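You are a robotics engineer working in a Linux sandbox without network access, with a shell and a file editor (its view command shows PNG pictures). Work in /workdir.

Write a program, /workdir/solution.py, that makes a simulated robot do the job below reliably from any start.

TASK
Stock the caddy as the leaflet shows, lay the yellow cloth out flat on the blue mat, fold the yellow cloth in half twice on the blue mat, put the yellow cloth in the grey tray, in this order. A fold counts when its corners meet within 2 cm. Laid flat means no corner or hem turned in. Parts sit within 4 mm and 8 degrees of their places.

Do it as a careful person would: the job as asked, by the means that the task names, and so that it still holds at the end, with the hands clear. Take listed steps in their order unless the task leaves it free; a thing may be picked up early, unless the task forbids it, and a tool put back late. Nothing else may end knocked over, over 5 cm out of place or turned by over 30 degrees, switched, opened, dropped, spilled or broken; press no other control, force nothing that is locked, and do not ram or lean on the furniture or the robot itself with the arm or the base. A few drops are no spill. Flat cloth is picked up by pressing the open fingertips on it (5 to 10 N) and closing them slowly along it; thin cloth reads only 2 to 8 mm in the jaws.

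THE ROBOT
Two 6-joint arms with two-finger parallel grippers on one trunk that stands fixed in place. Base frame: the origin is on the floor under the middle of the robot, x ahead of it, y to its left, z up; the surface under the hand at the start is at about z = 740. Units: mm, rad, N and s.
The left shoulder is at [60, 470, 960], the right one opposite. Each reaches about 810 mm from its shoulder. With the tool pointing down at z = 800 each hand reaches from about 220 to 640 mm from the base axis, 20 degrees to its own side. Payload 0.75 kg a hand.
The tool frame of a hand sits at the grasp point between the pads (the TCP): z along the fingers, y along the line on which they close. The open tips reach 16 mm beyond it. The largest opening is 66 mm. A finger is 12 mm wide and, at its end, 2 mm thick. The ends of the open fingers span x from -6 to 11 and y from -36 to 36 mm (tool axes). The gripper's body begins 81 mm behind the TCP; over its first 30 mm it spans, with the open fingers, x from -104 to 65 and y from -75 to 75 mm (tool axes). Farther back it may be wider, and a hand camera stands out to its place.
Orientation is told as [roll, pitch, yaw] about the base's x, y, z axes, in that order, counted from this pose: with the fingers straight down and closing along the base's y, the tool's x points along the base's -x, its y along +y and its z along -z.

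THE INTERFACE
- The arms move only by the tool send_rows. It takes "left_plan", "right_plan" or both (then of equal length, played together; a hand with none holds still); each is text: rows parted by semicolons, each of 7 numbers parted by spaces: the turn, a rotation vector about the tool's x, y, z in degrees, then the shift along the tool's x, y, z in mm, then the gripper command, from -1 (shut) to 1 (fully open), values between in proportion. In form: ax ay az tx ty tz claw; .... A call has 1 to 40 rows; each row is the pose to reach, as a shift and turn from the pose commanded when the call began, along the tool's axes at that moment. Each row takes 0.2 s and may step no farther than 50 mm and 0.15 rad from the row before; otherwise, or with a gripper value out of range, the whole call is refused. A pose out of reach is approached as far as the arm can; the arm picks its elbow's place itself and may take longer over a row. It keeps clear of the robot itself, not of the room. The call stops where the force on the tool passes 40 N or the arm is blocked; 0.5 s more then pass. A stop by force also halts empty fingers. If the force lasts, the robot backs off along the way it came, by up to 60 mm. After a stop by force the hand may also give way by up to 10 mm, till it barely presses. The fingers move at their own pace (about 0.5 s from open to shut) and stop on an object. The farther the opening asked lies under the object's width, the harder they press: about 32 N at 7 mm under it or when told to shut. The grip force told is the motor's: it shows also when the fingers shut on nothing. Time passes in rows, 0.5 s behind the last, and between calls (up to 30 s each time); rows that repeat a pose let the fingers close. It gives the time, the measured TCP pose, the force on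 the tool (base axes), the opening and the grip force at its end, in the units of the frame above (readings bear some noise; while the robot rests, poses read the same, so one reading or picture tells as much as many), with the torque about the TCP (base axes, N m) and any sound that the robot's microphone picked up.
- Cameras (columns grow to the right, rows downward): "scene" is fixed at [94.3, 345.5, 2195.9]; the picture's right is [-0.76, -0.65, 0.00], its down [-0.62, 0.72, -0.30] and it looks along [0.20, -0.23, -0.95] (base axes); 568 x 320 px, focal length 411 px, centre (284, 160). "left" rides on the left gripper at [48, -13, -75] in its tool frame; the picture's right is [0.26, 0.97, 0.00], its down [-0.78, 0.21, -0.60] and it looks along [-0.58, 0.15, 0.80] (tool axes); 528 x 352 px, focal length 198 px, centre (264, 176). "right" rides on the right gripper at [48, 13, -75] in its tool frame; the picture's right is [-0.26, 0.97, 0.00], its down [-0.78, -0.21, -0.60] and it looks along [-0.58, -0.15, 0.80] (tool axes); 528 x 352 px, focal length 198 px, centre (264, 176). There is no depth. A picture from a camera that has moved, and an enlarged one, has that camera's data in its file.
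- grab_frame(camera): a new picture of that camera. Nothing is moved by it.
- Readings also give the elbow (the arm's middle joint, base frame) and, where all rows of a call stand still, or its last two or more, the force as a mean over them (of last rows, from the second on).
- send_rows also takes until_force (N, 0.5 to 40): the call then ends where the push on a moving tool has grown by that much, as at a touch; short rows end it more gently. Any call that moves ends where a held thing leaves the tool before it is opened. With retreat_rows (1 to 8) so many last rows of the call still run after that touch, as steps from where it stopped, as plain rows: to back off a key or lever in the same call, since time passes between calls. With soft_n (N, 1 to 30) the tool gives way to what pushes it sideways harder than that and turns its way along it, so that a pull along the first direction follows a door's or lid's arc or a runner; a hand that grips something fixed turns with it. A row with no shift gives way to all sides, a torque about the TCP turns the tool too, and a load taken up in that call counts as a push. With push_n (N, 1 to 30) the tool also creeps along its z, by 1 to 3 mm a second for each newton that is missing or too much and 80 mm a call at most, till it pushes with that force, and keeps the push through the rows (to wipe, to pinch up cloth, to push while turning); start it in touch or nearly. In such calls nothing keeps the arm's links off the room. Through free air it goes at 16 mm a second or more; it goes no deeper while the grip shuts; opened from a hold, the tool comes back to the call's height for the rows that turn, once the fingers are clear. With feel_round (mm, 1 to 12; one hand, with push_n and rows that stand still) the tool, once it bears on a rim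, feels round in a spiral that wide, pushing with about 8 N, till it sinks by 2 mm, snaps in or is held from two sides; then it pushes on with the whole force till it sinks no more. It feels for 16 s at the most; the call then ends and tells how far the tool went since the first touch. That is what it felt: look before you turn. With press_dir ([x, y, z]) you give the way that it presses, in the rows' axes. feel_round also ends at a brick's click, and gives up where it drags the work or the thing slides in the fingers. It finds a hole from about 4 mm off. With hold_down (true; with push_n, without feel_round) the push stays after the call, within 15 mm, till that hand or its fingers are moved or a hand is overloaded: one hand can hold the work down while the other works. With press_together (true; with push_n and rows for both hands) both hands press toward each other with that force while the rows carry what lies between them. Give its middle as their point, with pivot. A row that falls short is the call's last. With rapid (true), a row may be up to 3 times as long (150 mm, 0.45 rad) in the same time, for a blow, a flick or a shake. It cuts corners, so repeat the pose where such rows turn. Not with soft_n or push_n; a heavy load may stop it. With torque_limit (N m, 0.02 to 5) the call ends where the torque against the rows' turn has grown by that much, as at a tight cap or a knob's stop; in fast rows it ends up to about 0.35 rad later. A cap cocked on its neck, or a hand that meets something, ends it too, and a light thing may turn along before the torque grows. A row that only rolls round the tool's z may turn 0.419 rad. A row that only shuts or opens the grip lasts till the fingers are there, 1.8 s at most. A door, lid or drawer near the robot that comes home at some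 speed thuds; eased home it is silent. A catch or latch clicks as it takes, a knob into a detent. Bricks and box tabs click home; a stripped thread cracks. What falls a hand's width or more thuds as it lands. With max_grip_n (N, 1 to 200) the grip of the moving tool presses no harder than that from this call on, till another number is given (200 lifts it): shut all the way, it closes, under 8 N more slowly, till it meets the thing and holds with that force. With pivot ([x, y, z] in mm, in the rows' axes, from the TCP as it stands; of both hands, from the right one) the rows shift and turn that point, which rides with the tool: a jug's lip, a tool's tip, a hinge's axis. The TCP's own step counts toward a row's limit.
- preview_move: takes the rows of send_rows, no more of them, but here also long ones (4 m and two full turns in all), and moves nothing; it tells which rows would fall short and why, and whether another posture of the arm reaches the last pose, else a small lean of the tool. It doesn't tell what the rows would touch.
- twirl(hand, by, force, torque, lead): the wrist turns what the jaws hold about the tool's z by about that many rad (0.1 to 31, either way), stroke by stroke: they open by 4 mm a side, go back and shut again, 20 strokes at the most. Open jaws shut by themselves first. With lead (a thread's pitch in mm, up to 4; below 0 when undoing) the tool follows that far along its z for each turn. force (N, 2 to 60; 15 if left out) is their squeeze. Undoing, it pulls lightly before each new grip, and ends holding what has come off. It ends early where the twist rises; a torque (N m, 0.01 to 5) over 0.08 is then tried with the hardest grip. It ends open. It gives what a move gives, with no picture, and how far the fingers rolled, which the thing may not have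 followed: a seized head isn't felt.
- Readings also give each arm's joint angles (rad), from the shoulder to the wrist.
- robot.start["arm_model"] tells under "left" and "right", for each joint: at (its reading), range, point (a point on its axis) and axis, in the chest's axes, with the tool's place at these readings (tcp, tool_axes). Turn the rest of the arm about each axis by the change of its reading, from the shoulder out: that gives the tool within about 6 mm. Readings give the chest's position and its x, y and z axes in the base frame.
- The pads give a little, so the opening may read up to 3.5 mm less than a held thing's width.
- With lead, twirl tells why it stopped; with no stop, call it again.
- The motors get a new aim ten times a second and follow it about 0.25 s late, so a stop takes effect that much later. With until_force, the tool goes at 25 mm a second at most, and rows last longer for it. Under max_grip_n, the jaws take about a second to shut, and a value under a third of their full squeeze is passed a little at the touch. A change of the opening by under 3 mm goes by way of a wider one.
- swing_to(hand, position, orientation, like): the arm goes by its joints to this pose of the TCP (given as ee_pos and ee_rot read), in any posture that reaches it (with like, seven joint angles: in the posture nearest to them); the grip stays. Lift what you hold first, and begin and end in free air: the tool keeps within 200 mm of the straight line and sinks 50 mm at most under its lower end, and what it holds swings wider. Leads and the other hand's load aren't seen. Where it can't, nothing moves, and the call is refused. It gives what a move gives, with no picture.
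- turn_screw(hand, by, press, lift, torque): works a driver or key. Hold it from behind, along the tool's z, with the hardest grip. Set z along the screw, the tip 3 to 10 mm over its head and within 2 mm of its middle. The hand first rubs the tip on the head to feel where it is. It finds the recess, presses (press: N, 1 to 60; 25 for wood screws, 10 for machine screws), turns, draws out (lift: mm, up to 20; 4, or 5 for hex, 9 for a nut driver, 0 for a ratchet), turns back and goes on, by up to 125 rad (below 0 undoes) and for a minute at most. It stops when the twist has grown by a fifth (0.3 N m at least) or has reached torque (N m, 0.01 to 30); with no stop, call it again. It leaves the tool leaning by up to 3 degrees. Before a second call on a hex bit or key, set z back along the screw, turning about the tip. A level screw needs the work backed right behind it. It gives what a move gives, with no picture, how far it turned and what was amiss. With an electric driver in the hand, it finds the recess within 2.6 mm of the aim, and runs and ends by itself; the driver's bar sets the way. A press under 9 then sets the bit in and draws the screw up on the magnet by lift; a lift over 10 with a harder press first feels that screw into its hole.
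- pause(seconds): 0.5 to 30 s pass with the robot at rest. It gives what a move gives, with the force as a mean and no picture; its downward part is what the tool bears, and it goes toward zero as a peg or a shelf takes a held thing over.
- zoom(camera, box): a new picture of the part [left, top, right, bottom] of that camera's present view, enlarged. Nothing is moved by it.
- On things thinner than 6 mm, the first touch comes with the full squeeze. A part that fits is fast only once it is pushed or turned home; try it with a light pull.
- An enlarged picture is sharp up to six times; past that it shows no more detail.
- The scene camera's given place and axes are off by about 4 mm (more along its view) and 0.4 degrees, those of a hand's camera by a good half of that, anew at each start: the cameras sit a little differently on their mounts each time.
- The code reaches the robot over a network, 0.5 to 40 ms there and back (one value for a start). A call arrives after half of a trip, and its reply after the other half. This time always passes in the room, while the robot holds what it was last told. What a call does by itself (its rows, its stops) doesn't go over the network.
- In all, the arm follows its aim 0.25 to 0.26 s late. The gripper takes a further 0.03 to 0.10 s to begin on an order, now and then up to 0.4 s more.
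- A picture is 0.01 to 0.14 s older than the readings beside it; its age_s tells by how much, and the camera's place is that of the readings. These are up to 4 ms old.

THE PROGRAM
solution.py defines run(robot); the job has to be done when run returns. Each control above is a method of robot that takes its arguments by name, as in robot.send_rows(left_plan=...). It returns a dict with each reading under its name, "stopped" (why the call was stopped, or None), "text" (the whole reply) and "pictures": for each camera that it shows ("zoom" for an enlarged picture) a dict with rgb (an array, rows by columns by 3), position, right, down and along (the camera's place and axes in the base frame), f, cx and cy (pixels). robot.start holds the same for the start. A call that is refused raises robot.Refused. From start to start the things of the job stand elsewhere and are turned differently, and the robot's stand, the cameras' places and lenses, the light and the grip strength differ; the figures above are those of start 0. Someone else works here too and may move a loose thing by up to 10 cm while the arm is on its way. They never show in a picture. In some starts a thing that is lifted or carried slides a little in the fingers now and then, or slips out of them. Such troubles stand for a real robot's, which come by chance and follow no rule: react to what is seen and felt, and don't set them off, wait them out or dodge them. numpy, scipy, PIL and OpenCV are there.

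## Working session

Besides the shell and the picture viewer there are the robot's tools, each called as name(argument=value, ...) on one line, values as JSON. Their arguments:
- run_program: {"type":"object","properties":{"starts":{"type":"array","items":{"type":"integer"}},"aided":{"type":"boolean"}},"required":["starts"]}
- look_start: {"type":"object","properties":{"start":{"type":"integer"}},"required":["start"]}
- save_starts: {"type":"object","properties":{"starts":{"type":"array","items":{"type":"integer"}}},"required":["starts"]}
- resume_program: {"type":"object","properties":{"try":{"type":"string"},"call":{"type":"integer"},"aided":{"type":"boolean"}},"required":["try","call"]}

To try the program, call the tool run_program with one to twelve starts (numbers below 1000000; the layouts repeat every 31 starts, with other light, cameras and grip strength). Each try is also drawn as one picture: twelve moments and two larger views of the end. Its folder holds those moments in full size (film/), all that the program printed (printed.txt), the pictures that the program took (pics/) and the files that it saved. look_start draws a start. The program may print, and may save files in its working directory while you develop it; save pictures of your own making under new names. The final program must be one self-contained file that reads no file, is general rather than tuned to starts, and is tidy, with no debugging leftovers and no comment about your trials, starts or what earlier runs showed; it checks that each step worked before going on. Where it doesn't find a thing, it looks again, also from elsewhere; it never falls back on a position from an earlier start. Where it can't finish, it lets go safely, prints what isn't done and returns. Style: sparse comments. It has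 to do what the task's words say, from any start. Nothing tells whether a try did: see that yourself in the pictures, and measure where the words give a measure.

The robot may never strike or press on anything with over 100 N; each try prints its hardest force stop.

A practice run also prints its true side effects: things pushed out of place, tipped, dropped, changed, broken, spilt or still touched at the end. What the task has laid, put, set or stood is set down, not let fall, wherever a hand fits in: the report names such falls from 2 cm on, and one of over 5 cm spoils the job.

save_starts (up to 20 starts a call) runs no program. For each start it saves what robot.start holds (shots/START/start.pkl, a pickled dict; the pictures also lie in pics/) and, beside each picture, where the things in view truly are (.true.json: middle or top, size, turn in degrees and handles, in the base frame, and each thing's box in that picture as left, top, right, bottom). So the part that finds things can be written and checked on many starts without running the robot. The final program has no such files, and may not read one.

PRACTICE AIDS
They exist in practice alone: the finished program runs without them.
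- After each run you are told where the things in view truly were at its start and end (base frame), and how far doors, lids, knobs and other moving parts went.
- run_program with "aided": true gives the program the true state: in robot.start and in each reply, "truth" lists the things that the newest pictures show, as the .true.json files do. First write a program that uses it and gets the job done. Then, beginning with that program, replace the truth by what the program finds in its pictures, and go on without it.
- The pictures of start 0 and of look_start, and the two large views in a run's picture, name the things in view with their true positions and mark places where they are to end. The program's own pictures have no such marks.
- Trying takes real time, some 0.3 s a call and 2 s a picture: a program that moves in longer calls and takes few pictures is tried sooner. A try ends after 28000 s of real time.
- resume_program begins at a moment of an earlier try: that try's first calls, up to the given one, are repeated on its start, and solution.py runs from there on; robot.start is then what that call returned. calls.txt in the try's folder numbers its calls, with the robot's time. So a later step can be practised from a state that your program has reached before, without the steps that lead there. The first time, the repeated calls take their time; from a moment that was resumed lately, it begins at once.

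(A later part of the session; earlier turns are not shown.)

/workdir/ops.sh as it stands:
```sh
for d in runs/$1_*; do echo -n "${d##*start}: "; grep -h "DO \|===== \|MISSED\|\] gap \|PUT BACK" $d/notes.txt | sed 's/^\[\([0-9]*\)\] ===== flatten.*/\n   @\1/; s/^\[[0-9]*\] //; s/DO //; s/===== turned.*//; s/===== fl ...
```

run_program(starts=[229,230,231,232,233,234,235,236,248,249,250,251], aided=true)

```text
start 229: the program ran to its end; ended at 1404 s after 738 calls; force stops 1, the hardest at 42 N; side effects: none; picture: runs/113_start229/film.png
truly, at the start (base frame, mm): cleaning caddy middle [408.0, 172.0, 759.0], turned 61.0 degrees; alcohol dispenser middle [322.0, 373.0, 789.0], turned -158.0 degrees; flux remover can middle [603.0, 479.0, 802.0], turned -138.0 degrees; lacquer bottle middle [726.0, 265.0, 786.0], turned 8.0 degrees; swab tube middle [688.0, 184.0, 792.0], turned -128.0 degrees; flux bottle middle [542.0, 197.0, 790.0], turned 88.0 degrees; solder tube middle [591.0, 240.0, 780.0], turned 151.0 degrees; yellow cloth middle [641.0, -370.0, 755.0], its own corners [[601.0, -399.0, 741.0], [667.0, -452.0, 753.0], [727.0, -295.0, 741.0], [582.0, -342.0, 746.0]], 28% lying open; blue mat top [475.0, -40.0, 742.0], turned -90.0 degrees; clean tray top [408.0, -375.0, 744.0], turned -90.0 degrees
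truly, at the end (base frame, mm): cleaning caddy middle [409.0, 175.0, 759.0], turned 61.0 degrees; alcohol dispenser middle [357.0, 136.0, 796.0], turned 169.0 degrees; flux remover can middle [388.0, 196.0, 809.0], turned 143.0 degrees; lacquer bottle middle [415.0, 247.0, 792.0], turned -128.0 degrees; swab tube middle [412.0, 105.0, 800.0], turned 161.0 degrees; flux bottle middle [443.0, 164.0, 797.0], turned 44.0 degrees; solder tube middle [472.0, 217.0, 786.0], turned 144.0 degrees; yellow cloth middle [433.0, -94.0, 746.0], its own corners [[508.0, -32.0, 763.0], [491.0, -34.0, 747.0], [497.0, -37.0, 747.0], [513.0, -47.0, 744.0]], 28% lying open; blue mat top [475.0, -40.0, 742.0], turned -90.0 degrees; clean tray top [408.0, -375.0, 744.0], turned -90.0 degrees; leaflet middle [845.0, -39.0, 873.0], turned -90.0 degrees; grey tray middle [408.0, -375.0, 750.0], turned -90.0 degrees
TimeoutError

start 230: the program ran to its end; ended at 978 s after 525 calls; force stops 1, the hardest at 40 N; side effects: none; picture: runs/113_start230/film.png
truly, at the start (base frame, mm): cleaning caddy middle [360.0, 319.0, 758.0], turned 120.0 degrees; alcohol dispenser middle [431.0, 597.0, 789.0], turned -103.0 degrees; flux remover can middle [525.0, 367.0, 802.0], turned 30.0 degrees; lacquer bottle middle [596.0, 516.0, 786.0], turned 160.0 degrees; swab tube middle [506.0, 296.0, 792.0], turned 72.0 degrees; flux bottle middle [621.0, 342.0, 790.0], turned 119.0 degrees; solder tube middle [465.0, 464.0, 780.0], turned 126.0 degrees; yellow cloth middle [608.0, -252.0, 756.0], its own corners [[563.0, -282.0, 741.0], [618.0, -332.0, 752.0], [685.0, -167.0, 741.0], [555.0, -216.0, 741.0]], 26% lying open; blue mat top [425.0, 60.0, 742.0], turned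 -90.0 degrees; clean tray top [358.0, -275.0, 744.0], turned -90.0 degrees; grey tray middle [358.0, -275.0, 750.0], turned -90.0 degrees
truly, at the end (base frame, mm): cleaning caddy middle [360.0, 319.0, 758.0], turned 120.0 degrees; alcohol dispenser middle [369.0, 254.0, 796.0], turned -154.0 degrees; flux remover can middle [333.0, 312.0, 809.0], turned -40.0 degrees; lacquer bottle middle [303.0, 362.0, 792.0], turned 101.0 degrees; swab tube middle [423.0, 287.0, 799.0], turned 115.0 degrees; flux bottle middle [386.0, 344.0, 796.0], turned 36.0 degrees; solder tube middle [358.0, 394.0, 785.0], turned 157.0 degrees; yellow cloth middle [355.0, -263.0, 747.0], its own corners [[285.0, -201.0, 751.0], [289.0, -200.0, 762.0], [283.0, -209.0, 758.0], [287.0, -202.0, 750.0]], 26% lying open; blue mat top [425.0, 60.0, 742.0], turned -90.0 degrees; clean tray top [358.0, -275.0, 744.0], turned -90.0 degrees
Done.

start 231: the program ran to its end; ended at 828 s after 420 calls; force stops 0; side effects: none; picture: runs/113_start231/film.png
truly, at the start (base frame, mm): cleaning caddy middle [335.0, 417.0, 757.0], turned 80.0 degrees; alcohol dispenser middle [383.0, 232.0, 789.0], turned -150.0 degrees; flux remover can middle [557.0, 330.0, 802.0], turned -53.0 degrees; lacquer bottle middle [452.0, 410.0, 786.0], turned -99.0 degrees; swab tube middle [566.0, 34.0, 794.0], turned 178.0 degrees; flux bottle middle [463.0, 266.0, 790.0], turned -80.0 degrees; solder tube middle [603.0, 207.0, 780.0], turned -58.0 degrees; yellow cloth middle [613.0, -384.0, 758.0], its own corners [[575.0, -414.0, 741.0], [633.0, -459.0, 743.0], [700.0, -308.0, 741.0], [555.0, -353.0, 746.0]], 27% lying open; blue mat top [425.0, -40.0, 742.0], turned -90.0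 degrees; clean tray top [358.0, -375.0, 744.0], turned -90.0 degrees; grey tray middle [358.0, -375.0, 750.0], turned -90.0 degrees
truly, at the end (base frame, mm): cleaning caddy middle [335.0, 417.0, 757.0], turned 80.0 degrees; alcohol dispenser middle [300.0, 361.0, 794.0], turned -138.0 degrees; flux remover can middle [309.0, 428.0, 807.0], turned 14.0 degrees; lacquer bottle middle [319.0, 486.0, 791.0], turned 169.0 degrees; swab tube middle [362.0, 351.0, 797.0], turned 48.0 degrees; flux bottle middle [372.0, 417.0, 795.0], turned -63.0 degrees; solder tube middle [382.0, 475.0, 785.0], turned -46.0 degrees; yellow cloth middle [352.0, -369.0, 748.0], its own corners [[399.0, -293.0, 745.0], [407.0, -290.0, 745.0], [413.0, -300.0, 754.0], [404.0, -296.0, 745.0]], 27% lying open; blue mat top [425.0, -40.0, 742.0], turned -90.0 degrees; clean tray top [358.0, -375.0, 744.0], turned -90.0 degrees; grey tray middle [358.0, -375.0, 750.0], turned -90.0 degrees
Done.

start 232: the program ran to its end; ended at 1077 s after 586 calls; force stops 0; side effects: none; picture: runs/113_start232/film.png
truly, at the start (base frame, mm): cleaning caddy middle [358.0, 317.0, 757.0], turned -68.0 degrees; alcohol dispenser middle [390.0, 488.0, 789.0], turned 31.0 degrees; flux remover can middle [523.0, 178.0, 804.0], turned -161.0 degrees; lacquer bottle middle [506.0, 268.0, 786.0], turned -18.0 degrees; swab tube middle [640.0, 334.0, 792.0], turned -123.0 degrees; flux bottle middle [454.0, 598.0, 790.0], turned 30.0 degrees; solder tube middle [484.0, 328.0, 780.0], turned -32.0 degrees; yellow cloth middle [599.0, -329.0, 757.0], its own corners [[559.0, -355.0, 740.0], [624.0, -394.0, 754.0], [691.0, -233.0, 741.0], [550.0, -306.0, 744.0]], 22% lying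 open; blue mat top [425.0, 10.0, 742.0], turned -90.0 degrees; clean tray top [358.0, -325.0, 744.0], turned -90.0 degrees; grey tray middle [358.0, -325.0, 750.0], turned -90.0 degrees
truly, at the end (base frame, mm): cleaning caddy middle [358.0, 317.0, 757.0], turned -68.0 degrees; alcohol dispenser middle [359.0, 382.0, 794.0], turned 12.0 degrees; flux remover can middle [386.0, 320.0, 807.0], turned -168.0 degrees; lacquer bottle middle [409.0, 267.0, 791.0], turned 125.0 degrees; swab tube middle [302.0, 358.0, 797.0], turned -119.0 degrees; flux bottle middle [329.0, 297.0, 795.0], turned 39.0 degrees; solder tube middle [351.0, 242.0, 785.0], turned 27.0 degrees; yellow cloth middle [361.0, -313.0, 747.0], its own corners [[414.0, -233.0, 751.0], [416.0, -238.0, 745.0], [418.0, -245.0, 751.0], [413.0, -232.0, 751.0]], 26% lying open; blue mat top [425.0, 10.0, 742.0], turned -90.0 degrees; clean tray top [358.0, -325.0, 744.0], turned -90.0 degrees; grey tray middle [358.0, -325.0, 750.0], turned -90.0 degrees
Done.

start 233: the program ran to its end; ended at 1401 s after 978 calls; force stops 1, the hardest at 40 N; side effects: none; picture: runs/113_start233/film.png
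truly, at the start (base frame, mm): cleaning caddy middle [317.0, 251.0, 757.0], turned -75.0 degrees; alcohol dispenser middle [565.0, 259.0, 789.0], turned 25.0 degrees; flux remover can middle [462.0, 382.0, 802.0], turned -111.0 degrees; lacquer bottle middle [647.0, 182.0, 786.0], turned -179.0 degrees; swab tube middle [506.0, 176.0, 792.0], turned -67.0 degrees; flux bottle middle [435.0, 220.0, 790.0], turned 11.0 degrees; solder tube middle [576.0, 348.0, 780.0], turned 5.0 degrees; yellow cloth middle [633.0, -447.0, 753.0], its own corners [[576.0, -455.0, 740.0], [606.0, -524.0, 748.0], [757.0, -414.0, 741.0], [594.0, -411.0, 744.0]], 27% lying open; blue mat top [425.0, -90.0, 742.0], turned -90.0 degrees; clean tray top [358.0, -425.0, 744.0], turned -90.0 degrees; grey tray middle [358.0, -425.0, 750.0], turned -90.0 degrees
truly, at the end (base frame, mm): cleaning caddy middle [317.0, 251.0, 757.0], turned -75.0 degrees; alcohol dispenser middle [328.0, 315.0, 794.0], turned 17.0 degrees; flux remover can middle [347.0, 251.0, 807.0], turned -151.0 degrees; lacquer bottle middle [362.0, 194.0, 791.0], turned -76.0 degrees; swab tube middle [267.0, 298.0, 797.0], turned -44.0 degrees; flux bottle middle [286.0, 234.0, 795.0], turned 28.0 degrees; solder tube middle [301.0, 178.0, 785.0], turned 28.0 degrees; yellow cloth middle [369.0, -81.0, 744.0], its own corners [[433.0, -219.0, 761.0], [446.0, -218.0, 743.0], [430.0, 58.0, 751.0], [428.0, 58.0, 751.0]], 49% lying open; blue mat top [425.0, -90.0, 742.0], turned -90.0 degrees; clean tray top [358.0, -425.0, 744.0], turned -90.0 degrees; grey tray middle [358.0, -425.0, 750.0], turned -90.0 degrees
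TimeoutError

start 234: the program ran to its end; ended at 1101 s after 582 calls; force stops 0; side effects: none; picture: runs/113_start234/film.png
truly, at the start (base frame, mm): cleaning caddy middle [357.0, 138.0, 758.0], turned -87.0 degrees; alcohol dispenser middle [517.0, 249.0, 789.0], turned 45.0 degrees; flux remover can middle [506.0, 17.0, 804.0], turned -148.0 degrees; lacquer bottle middle [538.0, 156.0, 786.0], turned 132.0 degrees; swab tube middle [593.0, 377.0, 792.0], turned -51.0 degrees; flux bottle middle [653.0, 171.0, 790.0], turned 33.0 degrees; solder tube middle [446.0, 397.0, 780.0], turned -171.0 degrees; yellow cloth middle [620.0, -470.0, 755.0], its own corners [[562.0, -480.0, 741.0], [601.0, -548.0, 754.0], [741.0, -442.0, 741.0], [598.0, -423.0, 741.0]], 26% lying open; blue mat top [425.0, -90.0, 742.0], turned -90.0 degrees; clean tray top [358.0, -425.0, 744.0], turned -90.0 degrees; grey tray middle [358.0, -425.0, 750.0], turned -90.0 degrees
truly, at the end (base frame, mm): cleaning caddy middle [361.0, 133.0, 759.0], turned -86.0 degrees; alcohol dispenser middle [384.0, 196.0, 795.0], turned 31.0 degrees; flux remover can middle [390.0, 129.0, 809.0], turned -177.0 degrees; lacquer bottle middle [393.0, 70.0, 794.0], turned -109.0 degrees; swab tube middle [321.0, 192.0, 798.0], turned -58.0 degrees; flux bottle middle [327.0, 124.0, 797.0], turned 97.0 degrees; solder tube middle [331.0, 65.0, 788.0], turned -156.0 degrees; yellow cloth middle [352.0, -422.0, 748.0], its own corners [[287.0, -353.0, 745.0], [283.0, -363.0, 745.0], [279.0, -373.0, 761.0], [281.0, -358.0, 750.0]], 27% lying open; blue mat top [425.0, -90.0, 742.0], turned -90.0 degrees; clean tray top [358.0, -425.0, 744.0], turned -90.0 degrees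; grey tray middle [358.0, -425.0, 750.0], turned -90.0 degrees
Done.

start 235: the program ran to its end; ended at 1400 s after 741 calls; force stops 7, the hardest at 40 N; side effects: none; picture: runs/113_start235/film.png
truly, at the start (base frame, mm): cleaning caddy middle [408.0, 450.0, 757.0], turned -71.0 degrees; alcohol dispenser middle [630.0, 524.0, 789.0], turned -150.0 degrees; flux remover can middle [704.0, 310.0, 802.0], turned -93.0 degrees; lacquer bottle middle [317.0, 261.0, 786.0], turned 11.0 degrees; swab tube middle [417.0, 99.0, 794.0], turned -24.0 degrees; flux bottle middle [531.0, 101.0, 792.0], turned -18.0 degrees; solder tube middle [769.0, 362.0, 780.0], turned -66.0 degrees; yellow cloth middle [599.0, -357.0, 756.0], its own corners [[552.0, -399.0, 740.0], [623.0, -437.0, 750.0], [680.0, -252.0, 741.0], [542.0, -348.0, 746.0]], 27% lying open; clean tray top [358.0, -325.0, 744.0], turned -90.0 degrees; grey tray middle [358.0, -325.0, 750.0], turned -90.0 degrees
truly, at the end (base frame, mm): cleaning caddy middle [409.0, 450.0, 757.0], turned -71.0 degrees; alcohol dispenser middle [414.0, 515.0, 794.0], turned -147.0 degrees; flux remover can middle [438.0, 453.0, 807.0], turned -126.0 degrees; lacquer bottle middle [456.0, 397.0, 791.0], turned 145.0 degrees; swab tube middle [355.0, 494.0, 797.0], turned 27.0 degrees; flux bottle middle [379.0, 432.0, 795.0], turned 43.0 degrees; solder tube middle [398.0, 376.0, 785.0], turned -73.0 degrees; yellow cloth middle [475.0, 0.0, 761.0], its own corners [[462.0, -65.0, 744.0], [464.0, -46.0, 782.0], [576.0, 56.0, 750.0], [441.0, 44.0, 771.0]], 18% lying open; blue mat top [425.0, 10.0, 742.0], turned -90.0 degrees; clean tray top [358.0, -325.0, 744.0], turned -90.0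 degrees; grey tray middle [358.0, -325.0, 750.0], turned -90.0 degrees
TimeoutError

start 236: the program ran to its end; ended at 667 s after 385 calls; force stops 0; side effects: none; picture: runs/113_start236/film.png
truly, at the start (base frame, mm): cleaning caddy middle [357.0, 193.0, 758.0], turned -90.0 degrees; alcohol dispenser middle [500.0, 233.0, 789.0], turned 21.0 degrees; flux remover can middle [635.0, 296.0, 802.0], turned -80.0 degrees; lacquer bottle middle [515.0, 157.0, 786.0], turned -180.0 degrees; swab tube middle [470.0, 350.0, 792.0], turned -146.0 degrees; flux bottle middle [602.0, 184.0, 790.0], turned -152.0 degrees; solder tube middle [331.0, 402.0, 780.0], turned 126.0 degrees; yellow cloth middle [579.0, -457.0, 755.0], its own corners [[561.0, -505.0, 741.0], [600.0, -539.0, 755.0], [650.0, -356.0, 741.0], [531.0, -437.0, 741.0]], 26% lying open; blue mat top [425.0, -90.0, 742.0], turned -90.0 degrees; clean tray top [358.0, -425.0, 744.0], turned -90.0 degrees; grey tray middle [358.0, -425.0, 750.0], turned -90.0 degrees
truly, at the end (base frame, mm): cleaning caddy middle [357.0, 193.0, 758.0], turned -90.0 degrees; alcohol dispenser middle [384.0, 254.0, 794.0], turned 30.0 degrees; flux remover can middle [384.0, 186.0, 809.0], turned -134.0 degrees; lacquer bottle middle [385.0, 127.0, 793.0], turned -57.0 degrees; swab tube middle [321.0, 252.0, 797.0], turned -155.0 degrees; flux bottle middle [323.0, 185.0, 796.0], turned -112.0 degrees; solder tube middle [323.0, 127.0, 787.0], turned 147.0 degrees; yellow cloth middle [356.0, -418.0, 747.0], its own corners [[290.0, -352.0, 755.0], [295.0, -341.0, 748.0], [299.0, -341.0, 745.0], [297.0, -344.0, 745.0]], 26% lying open; blue mat top [425.0, -90.0, 742.0], turned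 -90.0 degrees; clean tray top [358.0, -425.0, 744.0], turned -90.0 degrees; grey tray middle [358.0, -425.0, 750.0], turned -90.0 degrees
Done.

start 248: the program ran to its end; ended at 1203 s after 606 calls; force stops 0; side effects: none; picture: runs/113_start248/film.png
truly, at the start (base frame, mm): cleaning caddy middle [337.0, 392.0, 757.0], turned -90.0 degrees; alcohol dispenser middle [497.0, 369.0, 789.0], turned 37.0 degrees; flux remover can middle [498.0, 217.0, 804.0], turned -12.0 degrees; lacquer bottle middle [482.0, 449.0, 786.0], turned 27.0 degrees; swab tube middle [571.0, 330.0, 792.0], turned 67.0 degrees; flux bottle middle [430.0, 539.0, 790.0], turned 180.0 degrees; solder tube middle [517.0, 121.0, 782.0], turned 8.0 degrees; yellow cloth middle [602.0, -264.0, 756.0], its own corners [[558.0, -303.0, 741.0], [620.0, -352.0, 751.0], [721.0, -196.0, 741.0], [554.0, -226.0, 747.0]], 27% lying open; clean tray top [358.0, -275.0, 744.0], turned -90.0 degrees; grey tray middle [358.0, -275.0, 750.0], turned -90.0 degrees
truly, at the end (base frame, mm): cleaning caddy middle [337.0, 392.0, 757.0], turned -90.0 degrees; alcohol dispenser middle [364.0, 452.0, 794.0], turned 76.0 degrees; flux remover can middle [364.0, 384.0, 807.0], turned -43.0 degrees; lacquer bottle middle [364.0, 326.0, 791.0], turned 110.0 degrees; swab tube middle [301.0, 452.0, 797.0], turned 78.0 degrees; flux bottle middle [303.0, 385.0, 795.0], turned 165.0 degrees; solder tube middle [303.0, 326.0, 785.0], turned 44.0 degrees; yellow cloth middle [365.0, -270.0, 748.0], its own corners [[417.0, -196.0, 745.0], [423.0, -200.0, 745.0], [432.0, -201.0, 759.0], [420.0, -205.0, 753.0]], 26% lying open; blue mat top [425.0, 60.0, 742.0], turned -90.0 degrees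; clean tray top [358.0, -275.0, 744.0], turned -90.0 degrees
Done.

start 249: the program ran to its end; ended at 881 s after 503 calls; force stops 1, the hardest at 40 N; side effects: none; picture: runs/113_start249/film.png
truly, at the start (base frame, mm): cleaning caddy middle [369.0, 324.0, 757.0], turned -94.0 degrees; alcohol dispenser middle [739.0, 274.0, 789.0], turned 45.0 degrees; flux remover can middle [587.0, 228.0, 802.0], turned 25.0 degrees; lacquer bottle middle [573.0, 461.0, 786.0], turned -49.0 degrees; swab tube middle [653.0, 276.0, 792.0], turned 6.0 degrees; flux bottle middle [327.0, 96.0, 792.0], turned 149.0 degrees; solder tube middle [531.0, 203.0, 780.0], turned 97.0 degrees; yellow cloth middle [639.0, -376.0, 756.0], its own corners [[586.0, -390.0, 740.0], [625.0, -458.0, 751.0], [760.0, -334.0, 741.0], [601.0, -328.0, 741.0]], 28% lying open; blue mat top [475.0, -40.0, 742.0], turned -90.0 degrees; clean tray top [408.0, -375.0, 744.0], turned -90.0 degrees; grey tray middle [408.0, -375.0, 750.0], turned -90.0 degrees
truly, at the end (base frame, mm): cleaning caddy middle [372.0, 323.0, 757.0], turned -94.0 degrees; alcohol dispenser middle [404.0, 381.0, 794.0], turned -72.0 degrees; flux remover can middle [401.0, 315.0, 807.0], turned -35.0 degrees; lacquer bottle middle [395.0, 254.0, 791.0], turned 42.0 degrees; swab tube middle [340.0, 386.0, 797.0], turned 10.0 degrees; flux bottle middle [338.0, 318.0, 795.0], turned -156.0 degrees; solder tube middle [333.0, 260.0, 785.0], turned 119.0 degrees; yellow cloth middle [414.0, -377.0, 747.0], its own corners [[483.0, -304.0, 750.0], [480.0, -311.0, 754.0], [472.0, -306.0, 745.0], [468.0, -301.0, 747.0]], 26% lying open; blue mat top [475.0, -40.0, 742.0], turned -90.0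 degrees; clean tray top [408.0, -375.0, 744.0], turned -90.0 degrees; grey tray middle [408.0, -375.0, 750.0], turned -90.0 degrees
Done.

start 250: the program ran to its end; ended at 816 s after 445 calls; force stops 0; side effects: none; picture: runs/113_start250/film.png
truly, at the start (base frame, mm): cleaning caddy middle [329.0, 331.0, 757.0], turned 68.0 degrees; alcohol dispenser middle [696.0, 247.0, 789.0], turned 134.0 degrees; flux remover can middle [594.0, 375.0, 802.0], turned 178.0 degrees; lacquer bottle middle [501.0, 251.0, 786.0], turned 137.0 degrees; swab tube middle [398.0, 54.0, 794.0], turned 54.0 degrees; flux bottle middle [547.0, 146.0, 790.0], turned -110.0 degrees; solder tube middle [556.0, -46.0, 782.0], turned -19.0 degrees; yellow cloth middle [630.0, -455.0, 755.0], its own corners [[589.0, -497.0, 740.0], [644.0, -541.0, 755.0], [694.0, -354.0, 741.0], [585.0, -426.0, 741.0]], 25% lying open; blue mat top [425.0, -90.0, 742.0], turned -90.0 degrees; clean tray top [358.0, -425.0, 744.0], turned -90.0 degrees; grey tray middle [358.0, -425.0, 750.0], turned -90.0 degrees
truly, at the end (base frame, mm): cleaning caddy middle [329.0, 331.0, 757.0], turned 68.0 degrees; alcohol dispenser middle [283.0, 286.0, 794.0], turned 39.0 degrees; flux remover can middle [307.0, 349.0, 807.0], turned 102.0 degrees; lacquer bottle middle [330.0, 403.0, 791.0], turned 60.0 degrees; swab tube middle [341.0, 262.0, 797.0], turned 69.0 degrees; flux bottle middle [365.0, 325.0, 795.0], turned -132.0 degrees; solder tube middle [388.0, 379.0, 785.0], turned -63.0 degrees; yellow cloth middle [345.0, -431.0, 747.0], its own corners [[395.0, -362.0, 754.0], [391.0, -346.0, 750.0], [394.0, -346.0, 746.0], [400.0, -354.0, 748.0]], 27% lying open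; blue mat top [425.0, -90.0, 742.0], turned -90.0 degrees; clean tray top [358.0, -425.0, 744.0], turned -90.0 degrees; grey tray middle [358.0, -425.0, 750.0], turned -90.0 degrees
Done.

start 251: the program ran to its end; ended at 775 s after 426 calls; force stops 1, the hardest at 40 N; side effects: none; picture: runs/113_start251/film.png
truly, at the start (base frame, mm): cleaning caddy middle [363.0, 351.0, 757.0], turned -80.0 degrees; alcohol dispenser middle [622.0, 277.0, 789.0], turned -150.0 degrees; flux remover can middle [510.0, 383.0, 802.0], turned -119.0 degrees; lacquer bottle middle [603.0, 381.0, 786.0], turned 161.0 degrees; swab tube middle [482.0, 142.0, 794.0], turned 99.0 degrees; flux bottle middle [541.0, 144.0, 792.0], turned -13.0 degrees; solder tube middle [509.0, 77.0, 782.0], turned 125.0 degrees; yellow cloth middle [604.0, -382.0, 755.0], its own corners [[565.0, -408.0, 741.0], [613.0, -458.0, 752.0], [699.0, -316.0, 741.0], [566.0, -328.0, 741.0]], 25% lying open; blue mat top [425.0, 10.0, 742.0], turned -90.0 degrees; clean tray top [358.0, -325.0, 744.0], turned -90.0 degrees; grey tray middle [358.0, -325.0, 750.0], turned -90.0 degrees
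truly, at the end (base frame, mm): cleaning caddy middle [363.0, 351.0, 757.0], turned -80.0 degrees; alcohol dispenser middle [379.0, 415.0, 794.0], turned -141.0 degrees; flux remover can middle [393.0, 350.0, 807.0], turned -159.0 degrees; lacquer bottle middle [403.0, 290.0, 791.0], turned -97.0 degrees; swab tube middle [317.0, 403.0, 797.0], turned 122.0 degrees; flux bottle middle [331.0, 337.0, 795.0], turned 24.0 degrees; solder tube middle [341.0, 280.0, 785.0], turned 177.0 degrees; yellow cloth middle [356.0, -313.0, 748.0], its own corners [[284.0, -252.0, 755.0], [292.0, -246.0, 748.0], [297.0, -243.0, 748.0], [292.0, -243.0, 753.0]], 26% lying open; blue mat top [425.0, 10.0, 742.0], turned -90.0 degrees; clean tray top [358.0, -325.0, 744.0], turned -90.0 degrees; grey tray middle [358.0, -325.0, 750.0], turned -90.0 degrees
Done.
```

```bash
cd /workdir && bash ops.sh 113 2>&1 | cut -c1-600 | head -80
```

```text
229:  @234 tip hemn hemn* s hem s FLAT FOLD1( 7 272 9 280 ) @408 hemn* s FLAT FOLD1( 15 274 82 276 ) g24:131,275 @498 hemn* tip* x hemn ch* hemn hem s FLAT FOLD1( 15 253 8 252 ) g1:141,281 g15:138,281 FOLD2(16 17 7 19 ) g22:147,144 TIDY(16 17 7 19 ) 
230:  @215 tip ch hemn hem s hemF FLAT FOLD1( 16 280 19 267 ) g2:143,283 g23:137,283 @346 hemn* hem s hemF s FLAT FOLD1( 2 274 4 275 ) g5:138,287 g2:139,287 FOLD2(2 6 4 4 ) g6:140,142 x TRAY(2 6 4 4 ) TRAY( 2 4 11 8 ) g13:143,145 
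231:  @204 tip ch hemn s hem FLAT FOLD1( 3 264 17 281 ) g4:141,286 g6:140,286 FOLD2( 4 12 10 9 ) g18:151,148 TRAY( 6 9 12 10 ) g19:147,155 
232:  @201 tip ch hemn s x FLAT FOLD1(282 23 263 24 ) g26:134,282 @322 hemn* s FLAT FOLD1(282 27 260 61 ) g12:136,285 g25:140,285 @388 hemn* x hemn* ch* hemn hem s FLAT FOLD1(274 12 271 8 ) g15:137,286 g7:138,286 FOLD2(1 9 4 9 ) g8:142,145 TRAY( 1 5 7 14 ) g11:145,144 
233:  @198 tip ch hemn s FLAT FOLD1(278 7 279 6 ) g3:137,282 g12:140,282 FOLD2(17 4 20 6 ) g25:152,145 TIDY(17 4 20 6 ) g23:151,144 @355 x x x x x x x x x x x tip* tip ch hemn hem FLAT FOLD1(285 6 281 4 ) g4:139,286 g11:138,286 x FOLD2(259 16 250 4 ) @857 hemn* hemn* ch* hemn hem FLAT 
234:  @214 tip ch hemn hem s FLAT FOLD1(271 11 271 7 ) g2:135,283 g11:138,283 FOLD2( 2 12 12 3 ) g13:139,141 TRAY(24 31 9 1 ) g38:148,142 TIDY(19 27 9 1 ) g33:148,144 @381 tip* ch hemn ch* hemn s FLAT FOLD1(258 6 267 15 ) g2:137,280 g13:136,280 FOLD2( 8 9 9 11 ) g11:142,141 TRAY( 8 11 11 15 ) g20:150,146 
235:  @235 tip x ch hemn hem s hemF s FLAT FOLD1(280 15 275 10 ) g11:137,288 g18:142,288 FOLD2( 3 6 9 13 ) g62:143,145 TIDY( 4 6 8 13 ) g15:145,146 TRAY( 9 11 9 12 ) g44:151,152 TIDY( 9 11 9 12 ) g39:150,151 @446 tip* x hemn ch* hemn x tip* ch tip ch tip ch x tip ch tip ch tip 
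236:  @198 tip hemn x hemn* hem s FLAT FOLD1(281 8 273 1 ) g3:138,277 g4:137,277 FOLD2(7 4 5 3 ) g15:145,142 TRAY(11 12 4 4 ) g16:148,144 
248:  @198 tip hemn hem hemF s FLAT FOLD1(267 7 279 13 ) g5:139,280 g9:140,280 FOLD2( 1 17 5 16 ) g18:144,150 TRAY( 2 12 13 22 ) g29:148,145 TIDY( 2 12 10 20 ) g24:150,146 @358 tip* ch hemn ch* tip ch hemn s hem s FLAT FOLD1(263 6 281 25 ) g7:140,286 g13:142,286 FOLD2( 8 7 10 15 ) g2:151,146 TRAY( 9 7 9 13 ) g22:147,153 
249:  @219 tip ch hemn s FLAT FOLD1( 12 273 14 280 ) g2:140,281 g12:131,281 FOLD2(24 24 20 19 ) g24:162,139 TIDY(25 24 19 17 ) g2:165,139 @360 tip* ch hemn s FLAT FOLD1(276 16 282 9 ) g12:139,290 g18:136,290 FOLD2(15 5 9 7 ) g3:150,147 TRAY(15 8 9 6 ) g6:145,153 
250:  @225 tip hemn hem s hemF hem s FLAT FOLD1(280 16 277 11 ) g13:142,289 g20:135,289 PUT BACK FOLD2(14 9 1 11 ) g8:145,145 TRAY( 9 16 3 10 ) g18:151,145 
251:  @201 tip x hemn hem s hemF hem s FLAT FOLD1( 15 280 9 272 ) g21:140,286 g16:129,286 FOLD2(10 11 6 6 ) g10:148,141 x TRAY(10 11 6 6 ) TRAY(12 10 6 5 ) g15:147,147 
```

```bash
cd /workdir; wc -l src/*.py
```

```text
   623 src/cloth.py
   465 src/cloth_072.py
   490 src/cloth_076.py
   538 src/cloth_079.py
   569 src/cloth_089.py
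   591 src/cloth_091.py
   627 src/cloth_112.py
   398 src/core.py
    27 src/core0.py
    20 src/exp1.py
     8 src/exp10.py
     9 src/exp11.py
    50 src/exp12.py
    16 src/exp13.py
    15 src/exp14.py
    11 src/exp15.py
    20 src/exp16.py
    11 src/exp17.py
    11 src/exp18.py
    17 src/exp19.py
    18 src/exp2.py
    26 src/exp20.py
    22 src/exp21.py
    22 src/exp22.py
    48 src/exp23.py
    23 src/exp24.py
    35 src/exp25.py
    32 src/exp26.py
    29 src/exp27.py
     8 src/exp28.py
    32 src/exp29.py
     6 src/exp3.py
     8 src/exp30.py
    10 src/exp31.py
    17 src/exp4.py
    16 src/exp5.py
    10 src/exp6.py
    45 src/exp7.py
    23 src/exp8.py
    33 src/exp9.py
    33 src/expl.py
   302 src/fold.py
   174 src/fold_072.py
    97 src/fold_076.py
   107 src/fold_079.py
   132 src/fold_089.py
   132 src/fold_091.py
   292 src/fold_112.py
   114 src/fold_old.py
   127 src/job.py
  1962 src/keep070.py
    86 src/logger.py
    11 src/main.py
   222 src/stock.py
   534 src/vision.py
  9304 total
```

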